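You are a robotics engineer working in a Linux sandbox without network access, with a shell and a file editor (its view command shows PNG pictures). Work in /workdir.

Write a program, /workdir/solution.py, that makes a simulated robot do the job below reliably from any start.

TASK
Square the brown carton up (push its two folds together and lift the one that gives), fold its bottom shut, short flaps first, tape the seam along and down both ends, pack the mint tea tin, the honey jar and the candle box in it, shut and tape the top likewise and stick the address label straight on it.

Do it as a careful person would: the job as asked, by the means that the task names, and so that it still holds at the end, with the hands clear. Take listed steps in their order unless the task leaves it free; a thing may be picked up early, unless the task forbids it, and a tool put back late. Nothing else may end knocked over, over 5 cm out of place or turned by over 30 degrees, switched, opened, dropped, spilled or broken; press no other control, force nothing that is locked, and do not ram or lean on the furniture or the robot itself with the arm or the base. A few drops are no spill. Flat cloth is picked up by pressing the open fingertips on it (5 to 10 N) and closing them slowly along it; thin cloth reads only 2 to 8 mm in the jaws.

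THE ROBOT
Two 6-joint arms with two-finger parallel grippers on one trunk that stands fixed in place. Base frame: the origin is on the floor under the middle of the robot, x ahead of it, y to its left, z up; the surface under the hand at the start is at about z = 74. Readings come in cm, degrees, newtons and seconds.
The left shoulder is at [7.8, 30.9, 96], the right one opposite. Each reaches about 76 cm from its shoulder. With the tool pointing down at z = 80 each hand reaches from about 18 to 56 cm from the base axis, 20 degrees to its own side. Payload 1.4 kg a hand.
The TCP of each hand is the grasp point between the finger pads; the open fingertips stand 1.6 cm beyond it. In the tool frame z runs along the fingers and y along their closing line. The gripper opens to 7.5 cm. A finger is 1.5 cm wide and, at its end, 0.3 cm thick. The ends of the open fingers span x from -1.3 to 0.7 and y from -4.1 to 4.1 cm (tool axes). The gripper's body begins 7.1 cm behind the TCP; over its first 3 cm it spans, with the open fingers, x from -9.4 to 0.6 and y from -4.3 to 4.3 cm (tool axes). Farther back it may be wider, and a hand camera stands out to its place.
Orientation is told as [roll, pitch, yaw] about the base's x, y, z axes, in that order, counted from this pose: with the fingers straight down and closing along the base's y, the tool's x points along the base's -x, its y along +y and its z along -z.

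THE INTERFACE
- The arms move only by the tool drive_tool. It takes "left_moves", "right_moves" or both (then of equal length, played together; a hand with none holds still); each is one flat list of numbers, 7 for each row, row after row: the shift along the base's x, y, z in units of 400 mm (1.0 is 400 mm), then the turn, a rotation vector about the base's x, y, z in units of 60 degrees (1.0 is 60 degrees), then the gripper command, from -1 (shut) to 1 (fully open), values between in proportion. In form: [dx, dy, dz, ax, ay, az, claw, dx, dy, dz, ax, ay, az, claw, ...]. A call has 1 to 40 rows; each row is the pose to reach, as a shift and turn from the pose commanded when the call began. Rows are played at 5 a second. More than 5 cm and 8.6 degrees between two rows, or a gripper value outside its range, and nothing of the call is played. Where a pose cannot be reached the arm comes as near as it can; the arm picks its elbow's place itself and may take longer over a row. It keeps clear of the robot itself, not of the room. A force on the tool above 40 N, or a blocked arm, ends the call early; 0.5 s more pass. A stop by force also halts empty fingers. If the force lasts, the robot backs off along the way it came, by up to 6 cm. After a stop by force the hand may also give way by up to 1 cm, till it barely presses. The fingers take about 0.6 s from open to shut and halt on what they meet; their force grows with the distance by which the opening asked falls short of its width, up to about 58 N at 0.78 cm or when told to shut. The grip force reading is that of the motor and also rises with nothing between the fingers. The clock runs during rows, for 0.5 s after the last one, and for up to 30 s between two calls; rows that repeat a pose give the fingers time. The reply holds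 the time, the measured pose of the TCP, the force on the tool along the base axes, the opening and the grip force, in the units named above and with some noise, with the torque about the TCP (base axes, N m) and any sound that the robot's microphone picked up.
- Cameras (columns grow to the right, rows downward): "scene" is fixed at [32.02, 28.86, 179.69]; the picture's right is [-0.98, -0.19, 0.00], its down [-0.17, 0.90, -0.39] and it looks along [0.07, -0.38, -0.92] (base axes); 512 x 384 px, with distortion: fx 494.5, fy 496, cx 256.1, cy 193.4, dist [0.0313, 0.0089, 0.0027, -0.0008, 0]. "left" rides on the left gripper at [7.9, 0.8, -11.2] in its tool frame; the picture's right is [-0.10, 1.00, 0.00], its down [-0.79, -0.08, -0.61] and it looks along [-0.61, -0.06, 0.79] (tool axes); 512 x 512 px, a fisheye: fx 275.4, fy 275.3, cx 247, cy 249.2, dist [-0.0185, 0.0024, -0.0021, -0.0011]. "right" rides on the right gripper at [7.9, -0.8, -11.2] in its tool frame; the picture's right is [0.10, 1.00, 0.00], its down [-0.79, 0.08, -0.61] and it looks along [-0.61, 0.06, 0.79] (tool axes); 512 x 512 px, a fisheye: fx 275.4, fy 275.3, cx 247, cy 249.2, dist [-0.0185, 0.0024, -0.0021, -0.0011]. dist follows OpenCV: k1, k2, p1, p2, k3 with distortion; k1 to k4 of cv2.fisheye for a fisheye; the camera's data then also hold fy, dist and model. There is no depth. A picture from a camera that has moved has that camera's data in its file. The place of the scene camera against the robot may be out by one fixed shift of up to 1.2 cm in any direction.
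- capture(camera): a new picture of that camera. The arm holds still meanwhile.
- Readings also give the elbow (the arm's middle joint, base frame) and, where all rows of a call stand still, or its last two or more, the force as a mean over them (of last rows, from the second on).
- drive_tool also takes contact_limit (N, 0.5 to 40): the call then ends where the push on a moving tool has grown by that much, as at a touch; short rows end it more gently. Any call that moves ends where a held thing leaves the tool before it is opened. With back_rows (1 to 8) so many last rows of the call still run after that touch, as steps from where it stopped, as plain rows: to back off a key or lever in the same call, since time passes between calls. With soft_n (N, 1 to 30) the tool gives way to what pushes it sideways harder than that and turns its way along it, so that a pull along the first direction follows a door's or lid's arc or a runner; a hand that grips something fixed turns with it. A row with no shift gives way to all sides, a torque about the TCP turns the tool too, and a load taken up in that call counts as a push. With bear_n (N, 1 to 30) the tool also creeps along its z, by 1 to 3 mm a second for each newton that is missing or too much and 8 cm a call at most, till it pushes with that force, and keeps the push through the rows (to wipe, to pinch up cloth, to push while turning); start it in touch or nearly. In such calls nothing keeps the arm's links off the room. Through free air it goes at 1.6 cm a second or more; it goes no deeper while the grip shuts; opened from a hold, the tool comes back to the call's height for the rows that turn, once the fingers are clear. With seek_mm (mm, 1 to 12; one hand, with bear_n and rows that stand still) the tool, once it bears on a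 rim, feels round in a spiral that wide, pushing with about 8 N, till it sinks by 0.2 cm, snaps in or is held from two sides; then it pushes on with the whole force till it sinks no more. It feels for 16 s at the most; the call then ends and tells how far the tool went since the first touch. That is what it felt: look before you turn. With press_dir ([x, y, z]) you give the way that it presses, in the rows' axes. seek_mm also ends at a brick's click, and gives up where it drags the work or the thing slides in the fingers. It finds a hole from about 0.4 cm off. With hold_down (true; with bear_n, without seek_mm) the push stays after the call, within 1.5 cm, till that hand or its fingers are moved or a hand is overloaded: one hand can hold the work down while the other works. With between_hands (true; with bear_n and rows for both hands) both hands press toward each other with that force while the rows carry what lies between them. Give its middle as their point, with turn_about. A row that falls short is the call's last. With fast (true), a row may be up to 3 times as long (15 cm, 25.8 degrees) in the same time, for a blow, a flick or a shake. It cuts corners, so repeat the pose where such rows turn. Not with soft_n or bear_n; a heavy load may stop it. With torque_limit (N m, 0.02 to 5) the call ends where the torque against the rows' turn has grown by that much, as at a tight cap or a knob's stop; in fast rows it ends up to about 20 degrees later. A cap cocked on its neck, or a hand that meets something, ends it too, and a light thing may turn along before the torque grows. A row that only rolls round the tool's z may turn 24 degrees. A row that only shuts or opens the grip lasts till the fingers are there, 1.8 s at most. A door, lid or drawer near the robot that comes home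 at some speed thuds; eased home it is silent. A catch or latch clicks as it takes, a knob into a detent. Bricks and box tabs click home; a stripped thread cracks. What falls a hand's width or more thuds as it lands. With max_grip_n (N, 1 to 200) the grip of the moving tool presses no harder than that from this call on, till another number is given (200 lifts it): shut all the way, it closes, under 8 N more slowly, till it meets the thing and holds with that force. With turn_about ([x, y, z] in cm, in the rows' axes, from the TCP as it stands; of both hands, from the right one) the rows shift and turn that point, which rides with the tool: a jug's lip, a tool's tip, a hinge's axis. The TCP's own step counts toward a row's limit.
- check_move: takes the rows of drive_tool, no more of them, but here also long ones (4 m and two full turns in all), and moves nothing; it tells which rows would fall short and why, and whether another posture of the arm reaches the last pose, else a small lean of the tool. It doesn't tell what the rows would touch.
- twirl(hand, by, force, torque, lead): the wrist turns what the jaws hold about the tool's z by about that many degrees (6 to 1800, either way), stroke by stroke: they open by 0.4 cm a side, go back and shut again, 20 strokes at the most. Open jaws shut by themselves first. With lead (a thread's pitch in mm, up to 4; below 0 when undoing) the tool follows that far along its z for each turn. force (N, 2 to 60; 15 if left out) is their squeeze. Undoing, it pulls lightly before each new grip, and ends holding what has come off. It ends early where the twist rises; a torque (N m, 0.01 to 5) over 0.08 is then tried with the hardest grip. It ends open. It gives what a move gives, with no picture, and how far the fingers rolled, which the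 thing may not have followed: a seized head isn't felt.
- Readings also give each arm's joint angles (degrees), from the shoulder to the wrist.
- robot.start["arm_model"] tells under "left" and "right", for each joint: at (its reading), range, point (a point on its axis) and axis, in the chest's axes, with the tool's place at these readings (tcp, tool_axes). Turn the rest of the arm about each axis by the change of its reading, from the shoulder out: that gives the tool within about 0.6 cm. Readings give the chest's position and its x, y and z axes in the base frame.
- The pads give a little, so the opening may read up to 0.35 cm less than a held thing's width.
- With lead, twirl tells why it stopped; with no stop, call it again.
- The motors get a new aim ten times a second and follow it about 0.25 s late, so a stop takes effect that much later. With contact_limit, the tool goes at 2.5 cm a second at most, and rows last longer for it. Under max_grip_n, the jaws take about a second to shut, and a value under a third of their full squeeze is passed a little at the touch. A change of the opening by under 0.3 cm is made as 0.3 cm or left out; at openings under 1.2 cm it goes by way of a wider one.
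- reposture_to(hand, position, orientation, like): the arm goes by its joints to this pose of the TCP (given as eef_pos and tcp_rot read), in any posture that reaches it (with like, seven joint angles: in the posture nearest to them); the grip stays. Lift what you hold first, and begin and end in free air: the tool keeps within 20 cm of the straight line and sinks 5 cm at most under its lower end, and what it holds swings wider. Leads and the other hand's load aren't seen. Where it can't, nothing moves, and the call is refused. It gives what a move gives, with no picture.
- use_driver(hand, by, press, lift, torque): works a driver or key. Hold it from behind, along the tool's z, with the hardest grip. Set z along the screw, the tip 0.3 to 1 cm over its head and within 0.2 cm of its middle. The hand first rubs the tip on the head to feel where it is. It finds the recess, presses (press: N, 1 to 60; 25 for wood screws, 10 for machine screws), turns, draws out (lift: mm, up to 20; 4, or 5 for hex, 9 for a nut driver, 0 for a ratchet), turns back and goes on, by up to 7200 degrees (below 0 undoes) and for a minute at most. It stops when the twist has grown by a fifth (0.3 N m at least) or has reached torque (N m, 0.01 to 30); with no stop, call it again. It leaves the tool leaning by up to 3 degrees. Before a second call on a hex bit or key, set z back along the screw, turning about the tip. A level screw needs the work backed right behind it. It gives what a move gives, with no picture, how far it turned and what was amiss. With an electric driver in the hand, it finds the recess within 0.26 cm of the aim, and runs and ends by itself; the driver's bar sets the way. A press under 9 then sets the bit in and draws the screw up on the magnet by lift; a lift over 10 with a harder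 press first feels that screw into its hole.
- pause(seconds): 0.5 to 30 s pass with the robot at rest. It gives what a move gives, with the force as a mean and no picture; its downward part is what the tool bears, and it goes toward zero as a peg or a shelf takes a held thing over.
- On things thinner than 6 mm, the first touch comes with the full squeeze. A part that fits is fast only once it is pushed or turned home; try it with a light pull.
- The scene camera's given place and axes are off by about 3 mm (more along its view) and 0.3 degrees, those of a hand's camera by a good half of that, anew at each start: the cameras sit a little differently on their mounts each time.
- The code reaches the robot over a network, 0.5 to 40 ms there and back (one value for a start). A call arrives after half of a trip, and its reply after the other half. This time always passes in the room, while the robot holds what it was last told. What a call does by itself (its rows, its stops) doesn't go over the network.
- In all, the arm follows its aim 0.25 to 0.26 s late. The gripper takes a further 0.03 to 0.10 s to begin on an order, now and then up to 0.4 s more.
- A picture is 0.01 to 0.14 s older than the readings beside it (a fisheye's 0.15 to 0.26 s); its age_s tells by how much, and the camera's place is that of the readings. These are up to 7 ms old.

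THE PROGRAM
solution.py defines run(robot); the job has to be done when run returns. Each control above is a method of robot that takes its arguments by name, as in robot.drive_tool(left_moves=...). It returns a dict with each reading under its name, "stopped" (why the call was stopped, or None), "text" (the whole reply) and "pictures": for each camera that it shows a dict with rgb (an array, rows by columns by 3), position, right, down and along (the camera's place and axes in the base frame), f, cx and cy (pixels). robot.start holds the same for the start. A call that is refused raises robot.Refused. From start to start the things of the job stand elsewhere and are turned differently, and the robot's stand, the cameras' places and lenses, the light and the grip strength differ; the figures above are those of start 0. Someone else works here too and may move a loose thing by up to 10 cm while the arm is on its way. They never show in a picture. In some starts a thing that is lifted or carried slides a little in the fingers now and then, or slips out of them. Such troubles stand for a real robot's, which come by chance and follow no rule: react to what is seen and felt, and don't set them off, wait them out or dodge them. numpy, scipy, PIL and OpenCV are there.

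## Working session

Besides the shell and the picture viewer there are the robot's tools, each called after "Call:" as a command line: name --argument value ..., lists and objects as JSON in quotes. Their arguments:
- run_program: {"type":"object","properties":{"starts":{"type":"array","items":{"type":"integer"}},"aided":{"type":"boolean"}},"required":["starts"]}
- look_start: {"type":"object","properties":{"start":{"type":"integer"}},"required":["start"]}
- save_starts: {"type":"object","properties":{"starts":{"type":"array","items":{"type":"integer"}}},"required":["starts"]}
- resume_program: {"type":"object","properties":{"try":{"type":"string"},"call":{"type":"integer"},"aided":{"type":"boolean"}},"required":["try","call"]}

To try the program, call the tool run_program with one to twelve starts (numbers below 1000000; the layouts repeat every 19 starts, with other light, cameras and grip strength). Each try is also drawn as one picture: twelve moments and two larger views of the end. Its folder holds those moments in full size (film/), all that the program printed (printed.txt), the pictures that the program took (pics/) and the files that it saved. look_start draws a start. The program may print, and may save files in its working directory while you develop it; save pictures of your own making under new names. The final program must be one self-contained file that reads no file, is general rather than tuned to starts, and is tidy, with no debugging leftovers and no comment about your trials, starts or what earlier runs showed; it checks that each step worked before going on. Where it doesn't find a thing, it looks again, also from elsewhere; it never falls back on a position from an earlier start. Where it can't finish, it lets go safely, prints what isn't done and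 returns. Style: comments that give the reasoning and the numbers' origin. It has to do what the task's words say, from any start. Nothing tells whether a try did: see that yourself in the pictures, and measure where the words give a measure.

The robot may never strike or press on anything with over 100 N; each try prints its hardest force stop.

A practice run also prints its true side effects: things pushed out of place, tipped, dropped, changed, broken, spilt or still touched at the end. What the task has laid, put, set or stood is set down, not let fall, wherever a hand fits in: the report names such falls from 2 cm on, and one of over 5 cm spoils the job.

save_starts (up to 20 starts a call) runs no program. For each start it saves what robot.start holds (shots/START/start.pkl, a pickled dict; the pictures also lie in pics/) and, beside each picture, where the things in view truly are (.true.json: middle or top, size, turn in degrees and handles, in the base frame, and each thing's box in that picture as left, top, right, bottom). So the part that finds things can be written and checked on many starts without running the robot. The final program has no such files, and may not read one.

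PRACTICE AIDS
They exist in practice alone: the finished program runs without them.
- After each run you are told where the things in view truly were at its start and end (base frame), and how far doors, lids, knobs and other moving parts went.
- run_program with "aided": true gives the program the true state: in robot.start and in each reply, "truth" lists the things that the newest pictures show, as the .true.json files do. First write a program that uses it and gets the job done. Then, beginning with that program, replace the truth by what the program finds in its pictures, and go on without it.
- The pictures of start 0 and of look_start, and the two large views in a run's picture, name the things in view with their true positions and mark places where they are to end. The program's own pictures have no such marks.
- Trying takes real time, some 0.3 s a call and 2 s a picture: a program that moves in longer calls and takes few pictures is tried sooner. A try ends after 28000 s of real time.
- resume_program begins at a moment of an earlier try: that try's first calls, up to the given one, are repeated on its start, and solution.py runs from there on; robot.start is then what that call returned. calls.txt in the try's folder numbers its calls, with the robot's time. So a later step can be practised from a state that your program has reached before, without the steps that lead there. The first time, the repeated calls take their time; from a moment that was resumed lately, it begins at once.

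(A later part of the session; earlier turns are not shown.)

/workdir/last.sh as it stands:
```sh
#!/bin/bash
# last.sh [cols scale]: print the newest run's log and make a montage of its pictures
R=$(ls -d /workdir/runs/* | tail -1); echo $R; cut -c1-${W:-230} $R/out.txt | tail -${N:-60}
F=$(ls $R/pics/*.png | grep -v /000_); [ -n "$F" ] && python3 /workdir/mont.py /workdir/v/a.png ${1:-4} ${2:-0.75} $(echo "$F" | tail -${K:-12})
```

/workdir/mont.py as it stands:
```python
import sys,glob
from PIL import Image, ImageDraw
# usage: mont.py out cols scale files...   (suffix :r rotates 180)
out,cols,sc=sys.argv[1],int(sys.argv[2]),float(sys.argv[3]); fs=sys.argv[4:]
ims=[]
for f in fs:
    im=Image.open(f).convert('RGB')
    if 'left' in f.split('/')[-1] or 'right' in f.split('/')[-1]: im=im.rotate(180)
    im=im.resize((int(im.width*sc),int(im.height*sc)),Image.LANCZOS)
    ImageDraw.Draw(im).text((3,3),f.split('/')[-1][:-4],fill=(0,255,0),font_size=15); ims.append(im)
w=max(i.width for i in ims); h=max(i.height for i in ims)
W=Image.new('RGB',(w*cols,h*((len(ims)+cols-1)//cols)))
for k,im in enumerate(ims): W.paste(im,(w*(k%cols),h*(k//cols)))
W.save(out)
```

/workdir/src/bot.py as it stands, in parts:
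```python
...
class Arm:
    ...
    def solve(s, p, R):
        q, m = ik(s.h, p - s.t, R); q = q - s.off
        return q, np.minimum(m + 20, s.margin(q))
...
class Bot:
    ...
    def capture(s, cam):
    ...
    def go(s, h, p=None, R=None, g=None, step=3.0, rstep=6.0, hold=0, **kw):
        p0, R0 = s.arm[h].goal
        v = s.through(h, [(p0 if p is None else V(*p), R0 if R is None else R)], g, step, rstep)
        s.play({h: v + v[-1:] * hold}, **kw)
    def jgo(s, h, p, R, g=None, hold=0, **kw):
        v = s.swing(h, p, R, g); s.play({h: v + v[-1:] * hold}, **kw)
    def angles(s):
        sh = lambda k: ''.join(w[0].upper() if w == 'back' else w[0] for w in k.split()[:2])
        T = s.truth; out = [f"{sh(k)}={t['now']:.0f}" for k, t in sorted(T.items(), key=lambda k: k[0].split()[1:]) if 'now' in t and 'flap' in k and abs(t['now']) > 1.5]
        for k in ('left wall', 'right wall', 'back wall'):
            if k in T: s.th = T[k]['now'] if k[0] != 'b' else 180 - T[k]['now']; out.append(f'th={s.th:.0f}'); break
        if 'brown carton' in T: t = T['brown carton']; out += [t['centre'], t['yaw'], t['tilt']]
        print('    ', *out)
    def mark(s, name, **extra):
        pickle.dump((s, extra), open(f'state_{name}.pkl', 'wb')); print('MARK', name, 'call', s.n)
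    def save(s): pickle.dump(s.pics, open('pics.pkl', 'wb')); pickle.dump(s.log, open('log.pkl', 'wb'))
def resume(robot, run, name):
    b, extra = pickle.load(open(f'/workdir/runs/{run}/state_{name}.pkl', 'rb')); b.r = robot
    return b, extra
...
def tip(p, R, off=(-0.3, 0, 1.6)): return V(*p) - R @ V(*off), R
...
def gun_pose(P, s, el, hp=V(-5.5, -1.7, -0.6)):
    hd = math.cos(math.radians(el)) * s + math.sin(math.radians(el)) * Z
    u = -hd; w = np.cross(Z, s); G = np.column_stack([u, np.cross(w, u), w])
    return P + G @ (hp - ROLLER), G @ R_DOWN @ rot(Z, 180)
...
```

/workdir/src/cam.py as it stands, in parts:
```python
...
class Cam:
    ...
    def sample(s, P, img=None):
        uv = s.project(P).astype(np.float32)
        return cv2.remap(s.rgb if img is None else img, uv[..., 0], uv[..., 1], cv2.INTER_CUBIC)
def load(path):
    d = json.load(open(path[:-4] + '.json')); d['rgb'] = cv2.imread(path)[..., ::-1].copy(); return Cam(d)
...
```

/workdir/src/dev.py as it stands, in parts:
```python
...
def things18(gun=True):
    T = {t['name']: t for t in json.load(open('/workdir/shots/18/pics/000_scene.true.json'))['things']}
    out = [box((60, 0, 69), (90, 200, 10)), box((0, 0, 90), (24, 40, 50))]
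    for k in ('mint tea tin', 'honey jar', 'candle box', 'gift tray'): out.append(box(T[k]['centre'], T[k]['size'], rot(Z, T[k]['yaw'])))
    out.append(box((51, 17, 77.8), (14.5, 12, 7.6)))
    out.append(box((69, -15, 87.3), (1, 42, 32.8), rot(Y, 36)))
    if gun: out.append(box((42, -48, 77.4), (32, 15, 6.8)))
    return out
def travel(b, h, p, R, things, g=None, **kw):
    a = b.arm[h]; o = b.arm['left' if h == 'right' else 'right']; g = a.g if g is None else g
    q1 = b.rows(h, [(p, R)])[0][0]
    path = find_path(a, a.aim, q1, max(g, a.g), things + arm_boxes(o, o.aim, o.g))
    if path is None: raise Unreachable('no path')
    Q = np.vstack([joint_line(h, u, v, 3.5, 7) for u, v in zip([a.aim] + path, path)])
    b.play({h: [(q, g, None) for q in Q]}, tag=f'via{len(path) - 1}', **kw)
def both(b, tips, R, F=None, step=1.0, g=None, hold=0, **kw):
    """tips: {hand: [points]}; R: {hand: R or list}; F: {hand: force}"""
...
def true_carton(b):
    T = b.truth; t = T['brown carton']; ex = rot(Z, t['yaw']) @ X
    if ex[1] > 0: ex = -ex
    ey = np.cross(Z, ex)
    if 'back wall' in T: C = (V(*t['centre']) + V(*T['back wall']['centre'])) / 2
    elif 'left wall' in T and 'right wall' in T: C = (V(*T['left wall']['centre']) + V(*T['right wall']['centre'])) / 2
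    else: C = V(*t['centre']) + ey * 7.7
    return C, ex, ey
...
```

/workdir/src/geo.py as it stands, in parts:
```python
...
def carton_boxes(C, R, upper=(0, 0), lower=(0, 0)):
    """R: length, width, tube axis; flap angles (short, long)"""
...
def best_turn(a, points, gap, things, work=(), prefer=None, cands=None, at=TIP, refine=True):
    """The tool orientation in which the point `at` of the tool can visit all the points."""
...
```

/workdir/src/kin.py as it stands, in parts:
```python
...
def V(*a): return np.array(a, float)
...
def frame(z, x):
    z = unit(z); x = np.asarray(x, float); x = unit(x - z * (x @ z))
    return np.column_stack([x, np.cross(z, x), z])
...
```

```bash
cd /workdir && ls runs/035_start18 runs/035_start18/pics runs/013_start18 | head -80; cat runs/013_start18/out.txt | cut -c1-200 | head -40; cat shots/18/pics/000_scene.true.json | head -c 5000
```

```text
runs/013_start18:
calls.txt
film
film.png
log.pkl
out.txt
pics
pics.pkl
printed.txt
solution.py
state_lift.pkl

runs/035_start18:
calls.txt
film
film.png
log.pkl
out.txt
pics
pics.pkl
printed.txt
solution.py
state_held.pkl
state_long.pkl

runs/035_start18/pics:
140_scene.json
140_scene.png
143_scene.json
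143_scene.png
[1]  r 35.1 -51.7 90.3 e -0.2 -0.0 -0.1 r 0 1 -1 F 0 -1 2
[3]  r 35.1 -51.7 76.3 e -0.6 0.0 -0.1 r 0 1 -0 F 2 1 2
[4]  r 35.1 -51.7 76.3 e -0.4 -0.2 -0.1 r -0 1 -0 F -1 1 3 gap 2.17
     rb=-0 Bb=0 fb=0 rt=-0 Bt=0 rw=2 Bw=178 ('bro', [40.7, -8.1, 74.2], -85.0, 0) ('red', [40.6, -49.8, 76.9], -1.0, 0)
[6]  r 35.1 -51.7 79.3 e -1.0 0.2 -0.6 r 1 3 0 F 0 0 -6 gap 2.17
     rb=-0 Bb=0 fb=0 rt=-0 Bt=0 rw=2 Bw=178 ('bro', [40.7, -8.1, 74.2], -85.0, 0) ('red', [39.9, -49.6, 78.8], -1.0, 3)
[-0.25  1.28  0.12  1.12  1.   -0.23] [-0.11, 0.28, -0.03]
[8]  r 39.5 -57.5 79.3 e -0.7 0.1 -0.9 r -0 2 -0 F -6 4 -4 gap 2.17
     rb=-0 Bb=0 rt=-0 Bt=0 rw=2 Bw=178 ('bro', [40.7, -8.1, 74.2], -85.0, 0) ('red', [41.3, -51.0, 78.8], 44.0, 2)
[9]  r 39.5 -57.5 76.3 e -0.1 -0.1 -0.1 r -1 0 0 F -0 1 2 gap 2.17
[10]  r 39.5 -57.5 76.3 e -0.1 -0.1 -0.1 r -0 0 0 F -0 1 2
[11]  r 39.5 -57.5 88.3 e 0.3 -0.4 0.3 r -1 -0 0 F 1 -1 -2
     rb=-0 Bb=0 rt=-0 Bt=0 Bw=178 ('bro', [40.7, -8.1, 74.2], -85.0, 0) ('red', [41.7, -51.1, 76.9], 45.0, 0)
[13]  r 39.0 -56.2 88.3 e 0.0 -0.1 -0.2 r -0 0 2 F 4 -5 -0
[15]  r 39.0 -56.2 76.3 e -0.4 0.3 -0.3 r 1 1 -0 F 1 1 2
[16]  r 39.0 -56.2 76.3 e 0.1 -0.3 -0.3 r -1 -0 -1 F 0 1 1 gap 2.17
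     Bb=0 Bt=0 Bw=178 ('bro', [40.7, -8.1, 74.2], -85.0, 0) ('red', [41.2, -50.7, 76.9], 45.0, 0)
[18]  r 39.0 -56.2 90.3 e -0.5 -0.6 -1.0 r -1 2 -1 F 1 0 -7 gap 2.17
     Bb=0 Bt=0 Bw=178 ('bro', [40.7, -8.1, 74.2], -85.0, 0) ('red', [40.9, -51.4, 89.6], 44.0, 3)
[-0.08  1.29  0.04 -0.32  2.46  0.72] [-0.34, 0.06, -0.05]
MARK lift call 20
{"time_s": 0.0, "things": [{"name": "brown carton", "centre": [40.7, -8.1, 74.2], "size": [22.0, 9.6, 0.4], "yaw": -85.0, "tilt": 0, "foot_top_z": [74.0, 74.3]}, {"name": "mint tea tin", "centre": [31.5, 24.4, 78.0], "size": [5.0, 5.0, 6.8], "yaw": -90.0, "tilt": 0, "foot_top_z": [74.6, 81.4], "box": [127, 177, 154, 206]}, {"name": "brown carton inside", "top": [36.5, -8.5, 81.8], "size": [20.8, 13.8], "yaw": -85.0}, {"name": "honey jar", "centre": [31.5, 17.0, 77.8], "size": [5.0, 5.0, 6.4], "yaw": -90.0, "tilt": 0, "foot_top_z": [74.6, 81.0], "box": [155, 188, 177, 213]}, {"name": "candle box", "centre": [31.5, 9.6, 77.1], "size": [9.0, 4.6, 5.0], "yaw": 0.0, "tilt": 0, "foot_top_z": [74.6, 79.6], "box": [177, 189, 207, 230]}, {"name": "address label", "centre": [49.4, 17.0, 81.5], "size": [7.6, 11.4, 0.0], "yaw": -90.0, "tilt": 0, "foot_top_z": [81.4, 81.6], "box": [169, 116, 210, 160]}, {"name": "brown carton front bottom flap", "centre": [32.1, -8.8, 74.2], "handles": [[28.9, -5.5, 74.2]], "moves": "turns", "axis": [-0.08, 1.0, 0.0], "pivot": [35.9, -8.5, 74.2], "now": 0.0, "shut_open": [90.0, 0.0], "box": [215, 223, 279, 252]}, {"name": "brown carton left bottom flap", "centre": [32.2, -5.3, 74.8], "handles": [[29.4, -7.9, 74.9]], "moves": "turns", "axis": [0.08, -1.0, 0.03], "pivot": [36.0, -5.0, 74.8], "now": 0.0, "shut_open": [90.0, 0.0], "box": [216, 208, 275, 247]}, {"name": "brown carton left wall", "centre": [40.4, -4.6, 74.8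], "moves": "turns", "axis": [-1.0, -0.08, 0.0], "pivot": [41.0, -12.1, 74.9], "now": 2.0, "shut_open": [90.0, 0.0], "box": [222, 179, 280, 221]}, {"name": "brown carton back bottom flap", "centre": [33.3, -23.8, 75.1], "handles": [[30.6, -27.6, 75.1]], "moves": "turns", "axis": [0.08, -1.0, 0.0], "pivot": [37.1, -23.5, 75.1], "now": 0.0, "shut_open": [90.0, 0.0], "box": [269, 222, 353, 270]}, {"name": "brown carton back wall", "centre": [41.9, -23.1, 75.1], "moves": "turns", "axis": [-1.0, -0.08, 0.0], "pivot": [42.8, -34.0, 74.9], "now": 178.0, "shut_open": [90.0, 0.0], "box": [275, 197, 362, 243]}, {"name": "brown carton left top flap", "centre": [48.7, -4.0, 74.8], "handles": [[51.6, -3.7, 74.8]], "moves": "turns", "axis": [-0.08, 1.0, -0.03], "pivot": [44.8, -4.3, 74.8], "now": 0.0, "shut_open": [90.0, 0.0], "box": [232, 155, 254, 182]}, {"name": "brown carton front top flap", "centre": [49.3, -7.4, 74.2], "handles": [[52.3, -7.2, 74.2]], "moves": "turns", "axis": [0.08, -1.0, 0.0], "pivot": [45.5, -7.7, 74.2], "now": 0.0, "shut_open": [90.0, 0.0]}, {"name": "brown carton back top flap", "centre": [50.5, -22.4, 75.1], "handles": [[53.5, -22.1, 75.1]], "moves": "turns", "axis": [-0.08, 1.0, 0.0], "pivot": [46.7, -22.7, 75.1], "now": 0.0, "shut_open": [90.0, 0.0], "box": [303, 169, 365, 209]}, {"name": "gift tray", "centre": [31.5, 17.0, 74.7], "size": [22.0, 14.0, 1.4], "yaw": -90.0, "tilt": 0, "foot_top_z": [74.0, 75.4], "box": [121, 168, 214, 241]}, {"name": "leaflet", "centre": [69.0, -15.0, 87.3], "size": [42.0, 19.3, 26.5], "yaw": -90.0, "tilt": 0, "foot_top_z": [74.0, 100.5], "box": [240, 32, 421, 175]}]}
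```

View /workdir/start0/pics/000_scene.png

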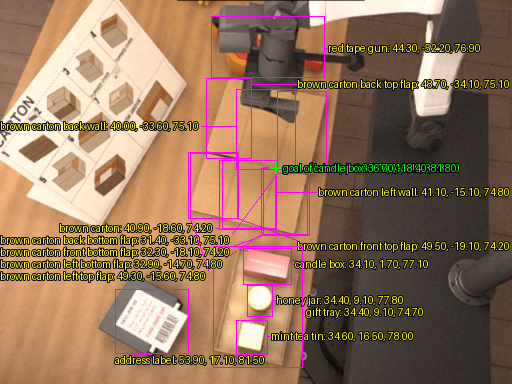

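```bash
cd /workdir && ls -t v | head -40; for i in 011 012 013 014 015 016 017 018 019 020; do echo $i $(ls runs/${i}_*/pics 2>/dev/null | grep png | wc -l); done; cat runs/035_start18/out.txt | cut -c1-200 | tail -12
```

```text
a.png
b.png
all1.png
all0.png
011 3
012 1
013 11
014 4
015 4
016 7
017 5
018 2
019 2
020 3
     fb=90 Bb=17 lb=99 rb=95 ft=5 th=87 [30.0, -16.1, 86.4] -64.0 90
[101]  l 38.7 -10.2 95.7 e 1.0 0.3 0.6 r -0 -2 1 F 8 -0 5
[101]  r 33.0 -14.5 92.7 e 0.0 0.2 -0.0 r 1 -0 0 F -3 -2 14
     fb=90 Bb=48 lb=99 rb=95 ft=5 th=87 [30.0, -16.1, 86.4] -64.0 90
[102]  l 37.7 -10.7 92.7 e 0.2 0.1 -0.1 r 0 -0 1 F 0 1 8
[102]  r 33.0 -14.5 92.7 e -0.1 0.2 -0.1 r 1 0 0 F -1 -1 13
     fb=90 Bb=90 lb=99 rb=95 ft=5 th=87 [30.0, -16.1, 86.4] -64.0 90
MARK held call 104
[105]  l 40.4 -9.4 97.7 e 0.2 -0.0 0.1 r -0 -1 0 F -6 4 -2
[105]  r 30.3 -15.8 97.7 e -0.0 0.1 0.0 r 0 -0 0 F -0 1 -2
     fb=53 Bb=53 lb=99 rb=95 ft=2 Bt=2 th=87 [30.3, -15.9, 86.4] -64.0 90
MARK long call 106
```

```bash
cd /workdir && ls runs/013_start18/pics runs/016_start18/pics; python3 mont.py v/a.png 4 0.75 $(ls runs/013_start18/pics/*.png | grep -v /000_ | head -8)
```

```text
runs/013_start18/pics:
000_left.json
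000_left.png
000_right.json
000_right.png
000_scene.json
000_scene.png
002_right.json
002_right.png
006_right.json
006_right.png
008_right.json
008_right.png
014_right.json
014_right.png
017_right.json
017_right.png
020_right.json
020_right.png
023_right.json
023_right.png
024_scene.json
024_scene.png

runs/016_start18/pics:
034_left.json
034_left.png
043_left.json
043_left.png
044_scene.json
044_scene.png
046_left.json
046_left.png
047_scene.json
047_scene.png
049_left.json
049_left.png
050_scene.json
050_scene.png
```

View /workdir/v/a.png

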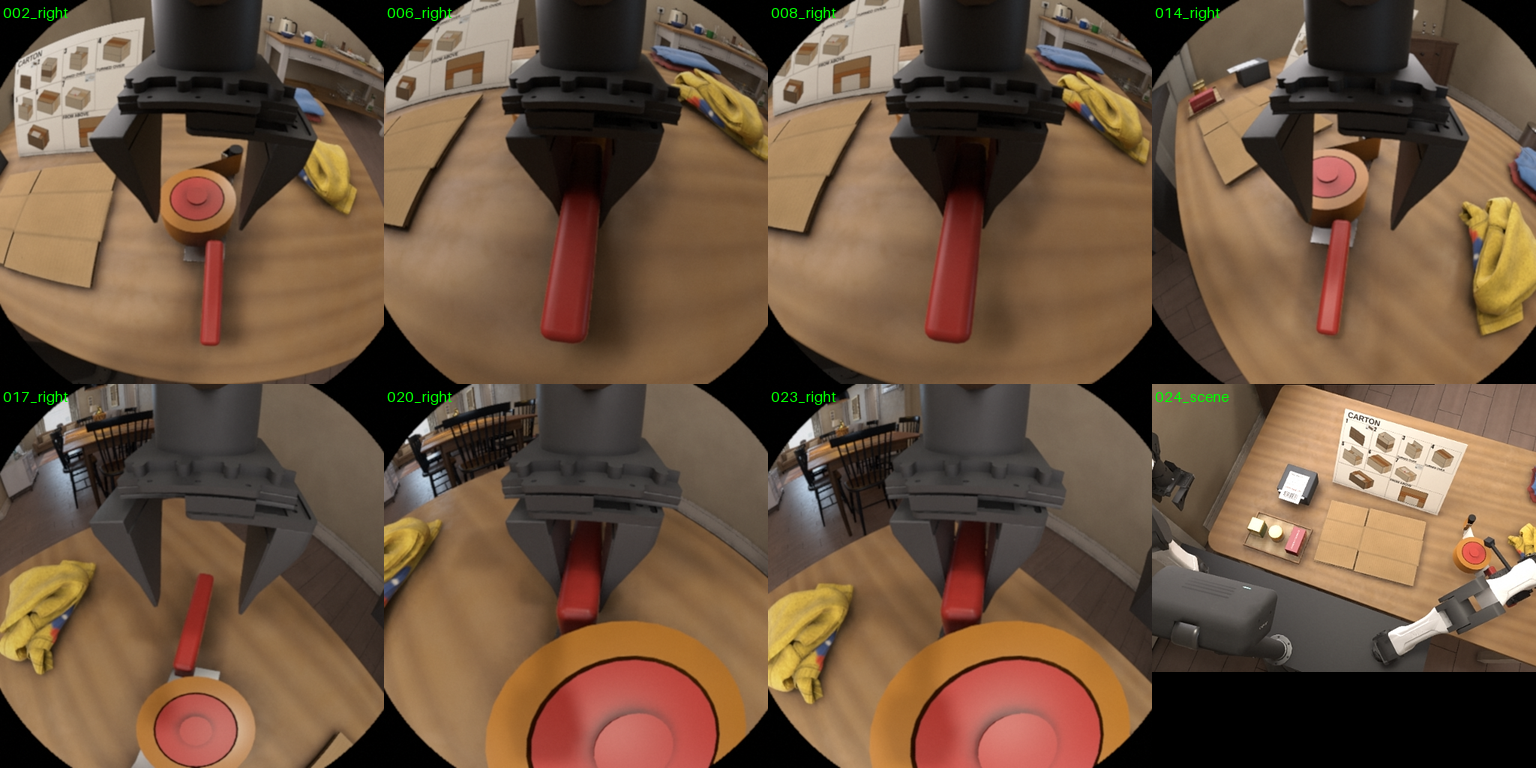

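```bash
cd /workdir && python3 - <<'E'
import cv2, numpy as np, glob
fs=['runs/016_start18/pics/034_left.png','runs/016_start18/pics/043_left.png','runs/016_start18/pics/049_left.png']
ims=[cv2.imread(f) for f in fs]
cv2.imwrite('v/a.png',np.hstack(ims))
print(glob.glob('runs/00[2-6]*/pics/*.png')[:80])
E
```

```text
['runs/004_start18/pics/065_left.png', 'runs/004_start18/pics/077_left.png', 'runs/004_start18/pics/070_left.png', 'runs/004_start18/pics/100_left.png', 'runs/004_start18/pics/004_right.png', 'runs/004_start18/pics/000_scene.png', 'runs/004_start18/pics/104_left.png', 'runs/004_start18/pics/102_left.png', 'runs/004_start18/pics/097_left.png', 'runs/004_start18/pics/063_left.png', 'runs/004_start18/pics/018_right.png', 'runs/004_start18/pics/072_left.png', 'runs/004_start18/pics/000_left.png', 'runs/004_start18/pics/002_scene.png', 'runs/004_start18/pics/107_left.png', 'runs/004_start18/pics/109_left.png', 'runs/004_start18/pics/038_right.png', 'runs/004_start18/pics/075_left.png', 'runs/004_start18/pics/090_left.png', 'runs/004_start18/pics/035_right.png', 'runs/004_start18/pics/023_right.png', 'runs/004_start18/pics/011_right.png', 'runs/004_start18/pics/040_right.png', 'runs/004_start18/pics/053_right.png', 'runs/004_start18/pics/021_right.png', 'runs/004_start18/pics/095_left.png', 'runs/004_start18/pics/028_right.png', 'runs/004_start18/pics/016_right.png', 'runs/004_start18/pics/000_right.png', 'runs/004_start18/pics/033_right.png', 'runs/004_start18/pics/068_left.png', 'runs/004_start18/pics/087_left.png', 'runs/004_start18/pics/085_left.png', 'runs/004_start18/pics/009_right.png', 'runs/004_start18/pics/014_right.png', 'runs/004_start18/pics/048_right.png', 'runs/004_start18/pics/007_right.png', 'runs/004_start18/pics/043_right.png', 'runs/004_start18/pics/092_left.png',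 'runs/004_start18/pics/050_right.png', 'runs/004_start18/pics/082_left.png', 'runs/004_start18/pics/055_right.png', 'runs/004_start18/pics/030_right.png', 'runs/004_start18/pics/080_left.png', 'runs/004_start18/pics/111_left.png', 'runs/004_start18/pics/025_right.png', 'runs/004_start18/pics/060_left.png', 'runs/004_start18/pics/045_right.png', 'runs/002_start18/pics/004_right.png', 'runs/002_start18/pics/012_right.png', 'runs/002_start18/pics/000_scene.png', 'runs/002_start18/pics/000_left.png', 'runs/002_start18/pics/000_right.png', 'runs/002_start18/pics/017_scene.png', 'runs/002_start18/pics/002_right.png', 'runs/002_start18/pics/014_right.png', 'runs/002_start18/pics/006_right.png', 'runs/002_start18/pics/016_left.png', 'runs/002_start18/pics/008_right.png', 'runs/004_start37/pics/088_left.png', 'runs/004_start37/pics/100_left.png', 'runs/004_start37/pics/004_right.png', 'runs/004_start37/pics/000_scene.png', 'runs/004_start37/pics/071_left.png', 'runs/004_start37/pics/104_left.png', 'runs/004_start37/pics/102_left.png', 'runs/004_start37/pics/097_left.png', 'runs/004_start37/pics/063_left.png', 'runs/004_start37/pics/018_right.png', 'runs/004_start37/pics/000_left.png', 'runs/004_start37/pics/002_scene.png', 'runs/004_start37/pics/107_left.png', 'runs/004_start37/pics/109_left.png', 'runs/004_start37/pics/083_left.png', 'runs/004_start37/pics/038_right.png', 'runs/004_start37/pics/075_left.png', 'runs/004_start37/pics/090_left.png', 'runs/004_start37/pics/035_right.png', 'runs/004_start37/pics/023_right.png', 'runs/004_start37/pics/011_right.png']
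```

View /workdir/v/a.png

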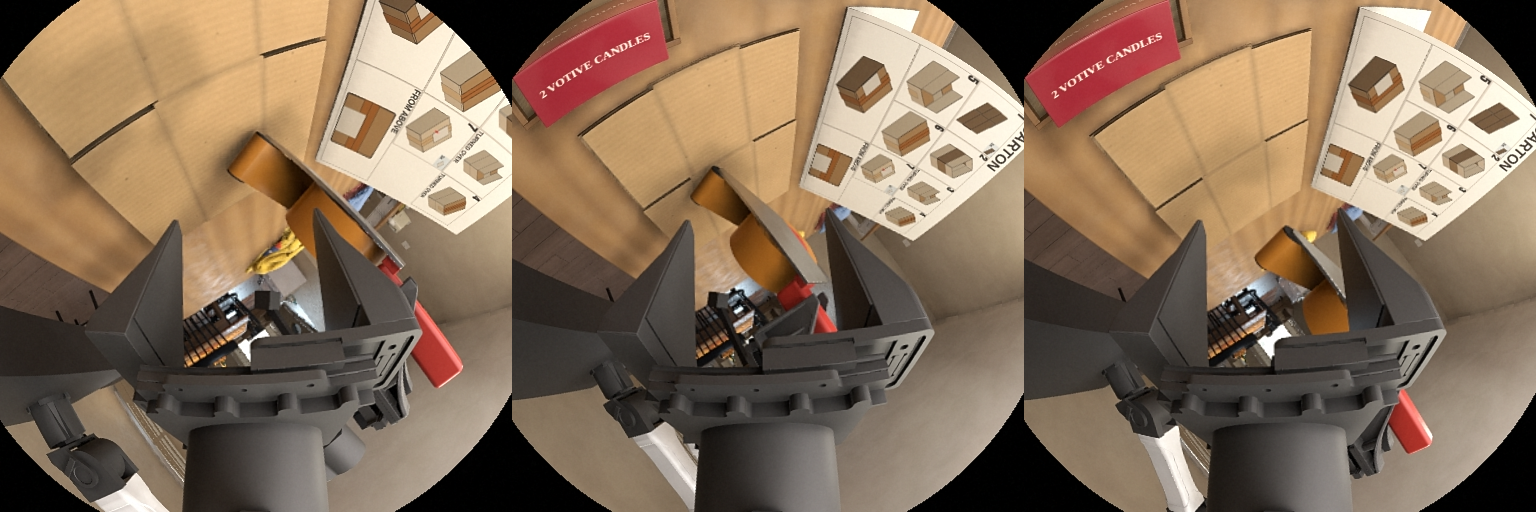

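```bash
cd /workdir && python3 mont.py v/a.png 4 0.75 runs/002_start18/pics/0{02,04,06,08,12,14}_right.png runs/011_start18/pics/0[0-9][1-9]_right.png 2>&1 | tail -1
```

```text
FileNotFoundError: [Errno 2] No such file or directory: 'runs/011_start18/pics/0[0-9][1-9]_right.png'
```

View /workdir/v/a.png

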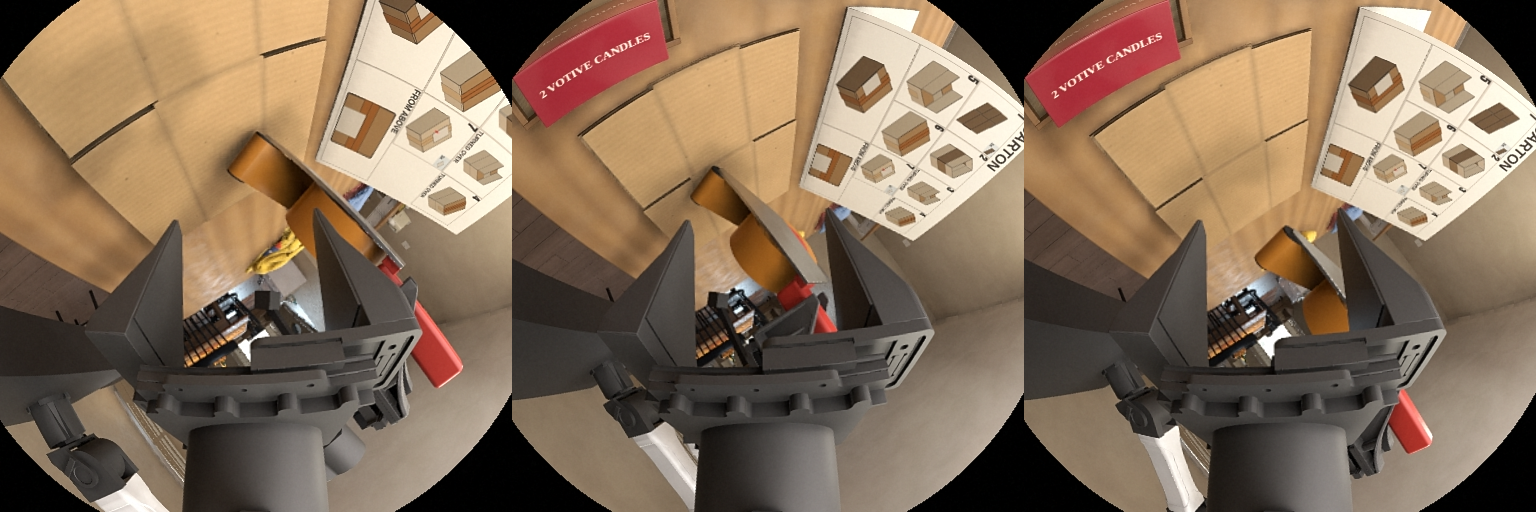

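```bash
cd /workdir && ls runs/011_start18/pics runs/012_start18/pics; python3 mont.py v/a.png 3 1.0 runs/002_start18/pics/0{02,04,06,08,12,14}_right.png 2>&1 | tail -1
```

```text
runs/011_start18/pics:
045_left.json
045_left.png
046_scene.json
046_scene.png
051_scene.json
051_scene.png

runs/012_start18/pics:
059_scene.json
059_scene.png
```

View /workdir/v/a.png

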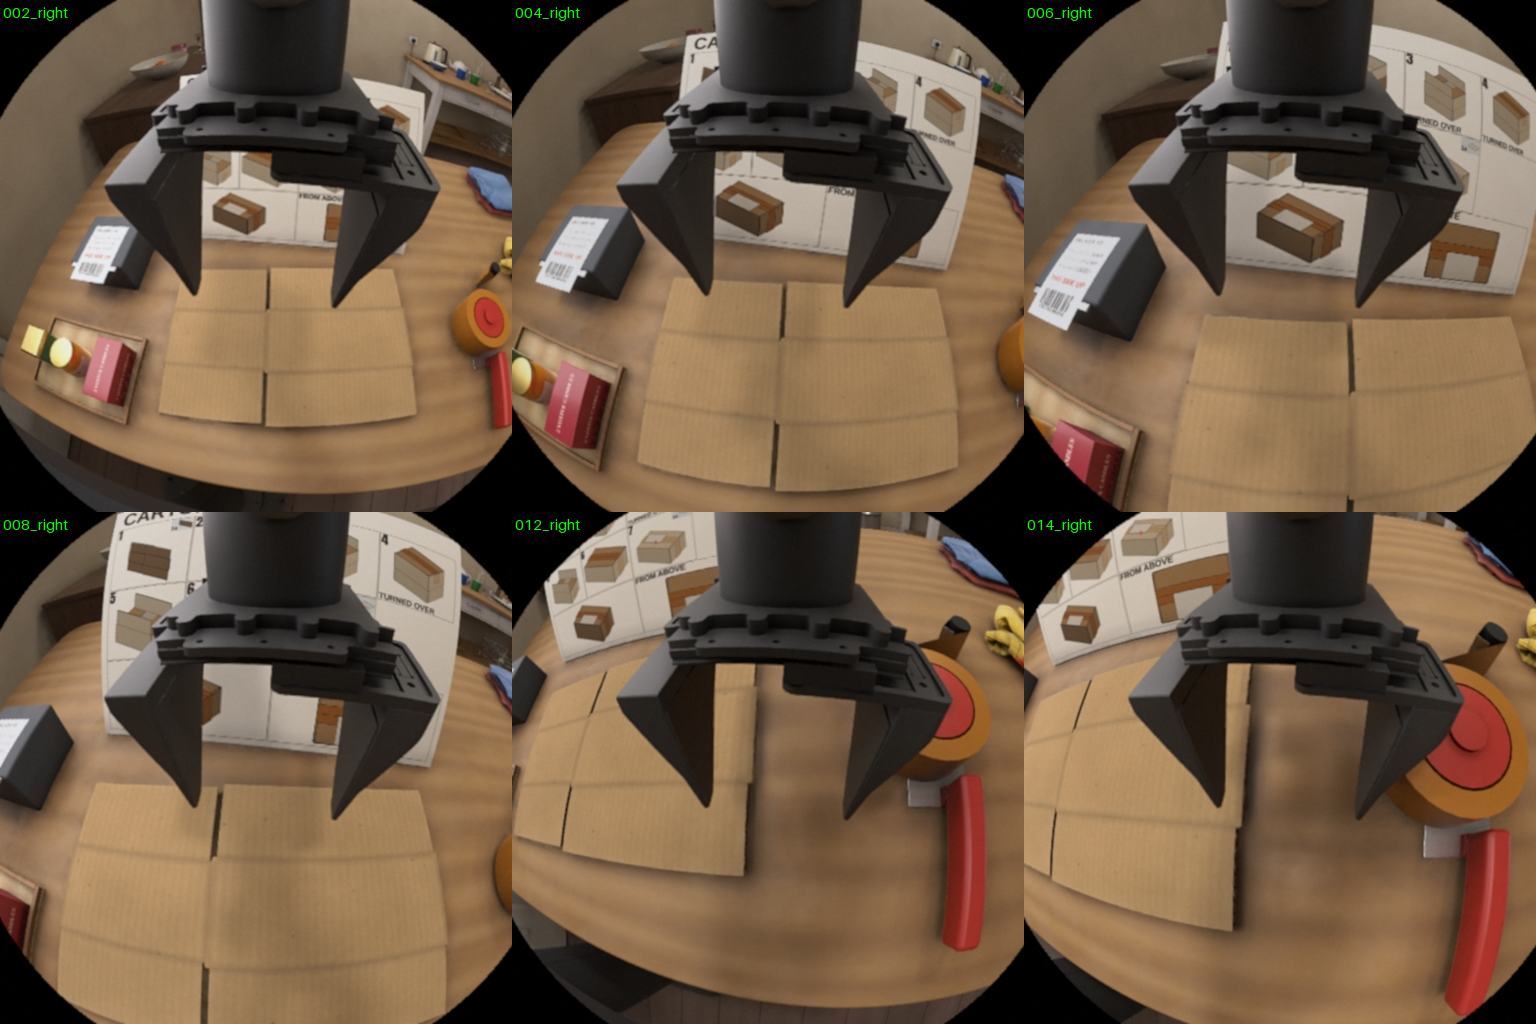

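```bash
cd /workdir && python3 - <<'E'
import sys; sys.path.insert(0,'src')
from cam import *
import glob
best=[]
# leaflet plane: centre (69,-15,87.3), tilted 36 deg
C=V(69,-15,87.3); up=V(math.sin(math.radians(36)),0,math.cos(math.radians(36))); rt=-Y
us=np.arange(-23,23,0.04); vs=np.arange(18,-18,-0.04)
P=C+us[None,:,None]*rt+vs[:,None,None]*up
acc=[]
for f in ['runs/004_start18/pics/002_scene.png','runs/013_start18/pics/024_scene.png']:
    c=load(f); acc.append(c.sample(P))
cv2.imwrite('v/a.png',acc[1][...,::-1])
E
```

```text
(no output)
```

View /workdir/v/a.png

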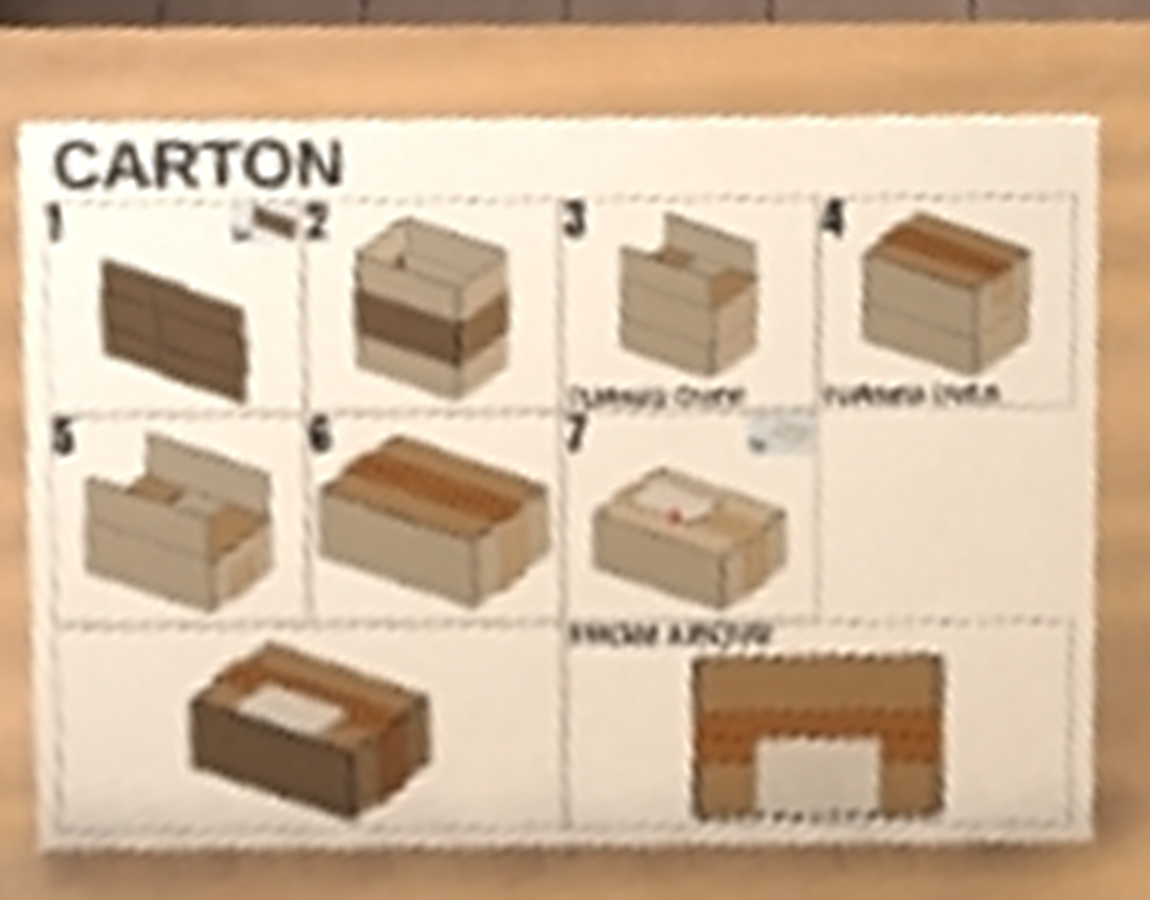

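```bash
cd /workdir && cat >> src/dev.py <<'E'
HP = V(-5.5, -1.7, -0.6)
def gun_balls(hp=HP):
    B = [(3.7 + 3 * math.cos(a), 0.75 + 3 * math.sin(a), 0, 2.8) for a in np.arange(8) * math.pi / 4]
    B += [(u, -1.7, -0.6, 1.6) for u in (-14, -11, -8)] + [(10, -2, w, 1.5) for w in (-1.3, 1.3)] + [(14.15, -5.05, w, 1.2) for w in (-1.5, 1.5)]
    B = np.array(B); B[:, :3] = (B[:, :3] - hp) * V(1, -1, -1); return B
def take_gun18(b, T):
    a = b.arm['right']; h = 'right'; com = V(8.5, -2, -0.3)
    travel(b, h, V(35.1, -51.7, 88), R_DOWN, T, g=6)
    b.go(h, (35.1, -51.7, 76.3), step=2); b.go(h, g=0, hold=3, max_grip_n=200)
    a.load = (4.2, com * V(-1, -1, 1)); b.go(h, (35.1, -51.7, 79.3), step=1.5); b.go(h, (39.5, -57.5, 79.3), rpy(0, 0, 45))
    b.go(h, (39.5, -57.5, 76.3), step=1); a.load = None; b.go(h, g=6, hold=2); b.go(h, (39.5, -57.5, 88.3))
    b.jgo(h, (39.0, -56.2, 88.3), rpy(0, 0, 225)); b.go(h, (39.0, -56.2, 76.3), step=2); b.go(h, g=0, hold=3)
    a.load = (4.2, com); a.held = gun_balls(); b.go(h, (39.0, -56.2, 92)); b.angles()
E
cat > src/exp.py <<'E'
from dev import *
def run(robot):
    b, _ = resume(robot, '035_start18', 'long')
    try:
        T = things18(); C, ex, ey = true_carton(b); Rc = np.column_stack([ex, ey, Z])
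        K = carton_boxes(C, Rc, (90, 53))
        take_gun18(b, T + K); T = things18(False)
        b.capture('scene'); b.mark('gun', C=C, ex=ex)
        P = C - ex * 6 + Z * 5.3; R = frame(-Z + ex * 0.7, ex)
        Rs = [frame(-Z * math.cos(l) + ex * math.sin(l), ex * s) for l in np.radians([25, 35, 45]) for s in (1, -1)]
        s, R, m, c = best_turn(b.arm['left'], [P, P + Z * 7], 4.5, T, carton_boxes(C, Rc, (90, 90)), cands=Rs); print(R, m, c)
        travel(b, 'left', *tip(P + Z * 7, R), T + K, g=4.5)
        both(b, {'left': [P + Z * 4, P + Z * 2, P]}, {'left': R}, {'left': [-Z * 0, -Z * 5, -Z * 10]})
        b.capture('scene'); b.mark('hold', C=C, ex=ex)
    finally: b.save()
E
python3 - <<'E'
import sys; sys.path.insert(0,'/workdir/src')
from dev import *
b,_=resume(None,'035_start18','long'); C,ex,ey=true_carton(b); print(C,ex)
a=b.arm['right']; s=-ex
for u,z,el in ((12.6,0.5,110),(12.6,4.9,100),(11.2,6.3,90),(5,6.3,70),(0,6.3,60),(-11.2,6.3,45),(-12.6,4.9,40),(-12.6,0.5,40),(-12.6,0.5,65)):
    p,R=gun_pose(C+ex*u+Z*z,s,el); print(u,z,el,p,*a.solve(p,R))
E
```

```text
[ 37.35 -12.9   86.4 ] [ 0.44 -0.9   0.  ]
12.6 0.5 110 [ 47.74 -32.83 104.22] [-24.3  -11.19 144.87 -53.68  42.57  21.46] 28.633466791549807
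12.6 4.9 100 [ 46.35 -29.99 110.07] [-18.05 -24.31 138.61 -34.31  48.82  11.46] 34.89338886217942
11.2 6.3 90 [ 44.27 -25.71 112.35] [ -6.28 -33.86 137.76 -23.91  60.59   1.46] 35.74304764878676
5 6.3 70 [ 38.51 -13.92 112.31] [ 40.28 -40.48 140.78 -20.31 107.15 -18.54] 32.72310802045661
0 6.3 60 [ 34.85  -6.41 111.39] [ 64.69 -29.19 139.24 -30.07 131.56 -28.54] 34.25804116270274
-11.2 6.3 45 [ 27.93   7.79 108.96] [ 87.03   4.02 121.72 -45.75 153.9  -43.54] 22.596247207795983
-12.6 4.9 40 [ 26.71  10.28 106.5 ] [ 89.3   12.15 119.3  -51.46 156.17 -48.54] 20.326543841542104
-12.6 0.5 40 [ 26.71  10.28 102.1 ] [ 89.3   17.52 124.18 -61.71 156.17 -48.54] 20.326543841542104
-12.6 0.5 65 [ 30.06   3.42 106.12] [ 81.21  -5.56 135.81 -50.27 148.08 -23.54] 28.417159356975958
```

Call:
resume_program --try "035_start18" --call 106 --aided true

```text
start 18: the program ran to its end; ended at 267 s after 16 calls; force stops 0; side effects: parcel back bottom is still touched; parcel front bottom is still touched; parcel gun is still touched; picture: runs/036_start18/film.png
truly, at the start (base frame, cm): brown carton middle [40.7, -8.1, 74.2], turned -85.0 degrees; mint tea tin middle [31.5, 24.4, 78.0], turned -90.0 degrees; brown carton inside top [36.5, -8.5, 81.8], turned -85.0 degrees; honey jar middle [31.5, 17.0, 77.8], turned -90.0 degrees; candle box middle [31.5, 9.6, 77.1], turned 0.0 degrees; address label middle [49.4, 17.0, 81.5], turned -90.0 degrees; brown carton front bottom flap middle [32.1, -8.8, 74.2], turned to 0.0 degrees (shut 90.0, open 0.0); brown carton left bottom flap middle [32.2, -5.3, 74.8], turned to 0.0 degrees (shut 90.0, open 0.0); brown carton left wall middle [40.4, -4.6, 74.8], turned to 2.0 degrees (shut 90.0, open 0.0);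 brown carton back bottom flap middle [33.3, -23.8, 75.1], turned to 0.0 degrees (shut 90.0, open 0.0); brown carton back wall middle [41.9, -23.1, 75.1], turned to 178.0 degrees (shut 90.0, open 0.0); brown carton left top flap middle [48.7, -4.0, 74.8], turned to 0.0 degrees (shut 90.0, open 0.0); brown carton front top flap middle [49.3, -7.4, 74.2], turned to 0.0 degrees (shut 90.0, open 0.0); brown carton back top flap middle [50.5, -22.4, 75.1], turned to 0.0 degrees (shut 90.0, open 0.0); gift tray middle [31.5, 17.0, 74.7], turned -90.0 degrees; leaflet middle [69.0, -15.0, 87.3], turned -90.0 degrees
truly, at the end (base frame, cm): brown carton middle [30.3, -15.9, 86.4], turned -64.0 degrees; mint tea tin middle [31.5, 24.4, 78.0], turned -90.0 degrees; brown carton inside top [37.2, -12.6, 90.6], turned -64.0 degrees; honey jar middle [31.5, 17.0, 77.8], turned -90.0 degrees; candle box middle [31.5, 9.6, 77.1], turned 0.0 degrees; address label middle [49.4, 17.0, 81.5], turned -90.0 degrees; brown carton left bottom flap middle [34.0, -6.3, 90.2], turned to 99.0 degrees (shut 90.0, open 0.0); brown carton left wall middle [32.6, -2.8, 86.4], turned to 87.4 degrees (shut 90.0, open 0.0); red tape gun middle [41.5, -50.8, 92.3], turned 44.0 degrees; brown carton front bottom flap middle [33.8, -14.3, 91.2], turned to 90.5 degrees (shut 90.0, open 0.0); brown carton back bottom flap middle [41.0, -11.5, 91.2], turned to 90.4 degrees (shut 90.0, open 0.0); brown carton back wall middle [44.5, -9.9, 86.4], turned to 92.6 degrees (shut 90.0, open 0.0); brown carton left top flap middle [32.6, -2.9, 78.2], turned to 1.3 degrees (shut 90.0, open 0.0); brown carton right bottom flap middle [40.7, -19.5, 90.5], turned to 95.1 degrees (shut 90.0, open 0.0); brown carton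 front top flap middle [30.4, -15.9, 77.8], turned to 1.7 degrees (shut 90.0, open 0.0); brown carton back top flap middle [44.3, -9.9, 77.8], turned to 2.1 degrees (shut 90.0, open 0.0)
truly, parts that move: brown carton front bottom flap turns from 90 (shut) to 0 (open) degrees: 0 at the start, 0 to 90.5 on the way, 90.5 at the end; brown carton left bottom flap turns from 90 (shut) to 0 (open) degrees: 0 at the start, 0 to 99.1 on the way, 99 at the end; brown carton left wall turns from 90 (shut) to 0 (open) degrees: 2 at the start, 2 to 87.4 on the way, 87.4 at the end; brown carton back bottom flap turns from 90 (shut) to 0 (open) degrees: 0 at the start, 0 to 90.4 on the way, 90.4 at the end; brown carton back wall turns from 90 (shut) to 0 (open) degrees: 178 at the start, 92.6 to 178 on the way, 92.6 at the end; brown carton left top flap turns from 90 (shut) to 0 (open) degrees: 0 at the start, 0 to 1.4 on the way, 1.3 at the end; brown carton front top flap turns from 90 (shut) to 0 (open) degrees: 0 at the start, 0 to 6.3 on the way, 1.7 at the end; brown carton back top flap turns from 90 (shut) to 0 (open) degrees: 0 at the start, -0.2 to 2.1 on the way, 2.1 at the end
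wall 36
```

```bash
cd /workdir && N=14 ./last.sh 2 1.5
```

```text
/workdir/runs/036_start18
[114]  r 39.5 -57.5 88.3 e 0.5 -0.4 0.3 r -1 -1 0 F 1 0 -2
[115]  r 39.0 -56.2 88.3 e -0.1 -0.0 -0.1 r -0 0 2 F 5 -4 0
[116]  r 39.0 -56.2 76.3 e -0.3 0.2 -0.1 r 1 1 -0 F 1 0 1
[117]  r 39.0 -56.2 76.3 e 0.3 -0.4 -0.1 r -1 -0 -1 F 2 -0 3 gap 2.17
[118]  r 39.0 -56.2 92.0 e 0.2 -0.3 0.0 r -0 -0 -1 F 0 1 -6 gap 2.17
     Bb=53 fb=53 lb=99 rb=95 Bt=2 ft=2 th=87 [30.3, -15.9, 86.4] -64.0 90
MARK gun call 119
[[-0.36  0.9   0.25]
 [ 0.74  0.44 -0.52]
 [-0.57 -0.   -0.82]] 44.67982811653893 2.43576602935791
[120] via1 l 34.2 -6.5 99.8 e -0.4 0.5 -0.7 r 2 2 0 F 4 -5 1
[121]  l 34.2 -6.5 92.8 e -0.3 0.5 -0.2 r 1 1 0 F -0 2 16
     lb=99 fb=90 Bb=90 rb=95 ft=2 Bt=2 th=87 [30.3, -15.9, 86.4] -64.0 90
MARK hold call 122
```

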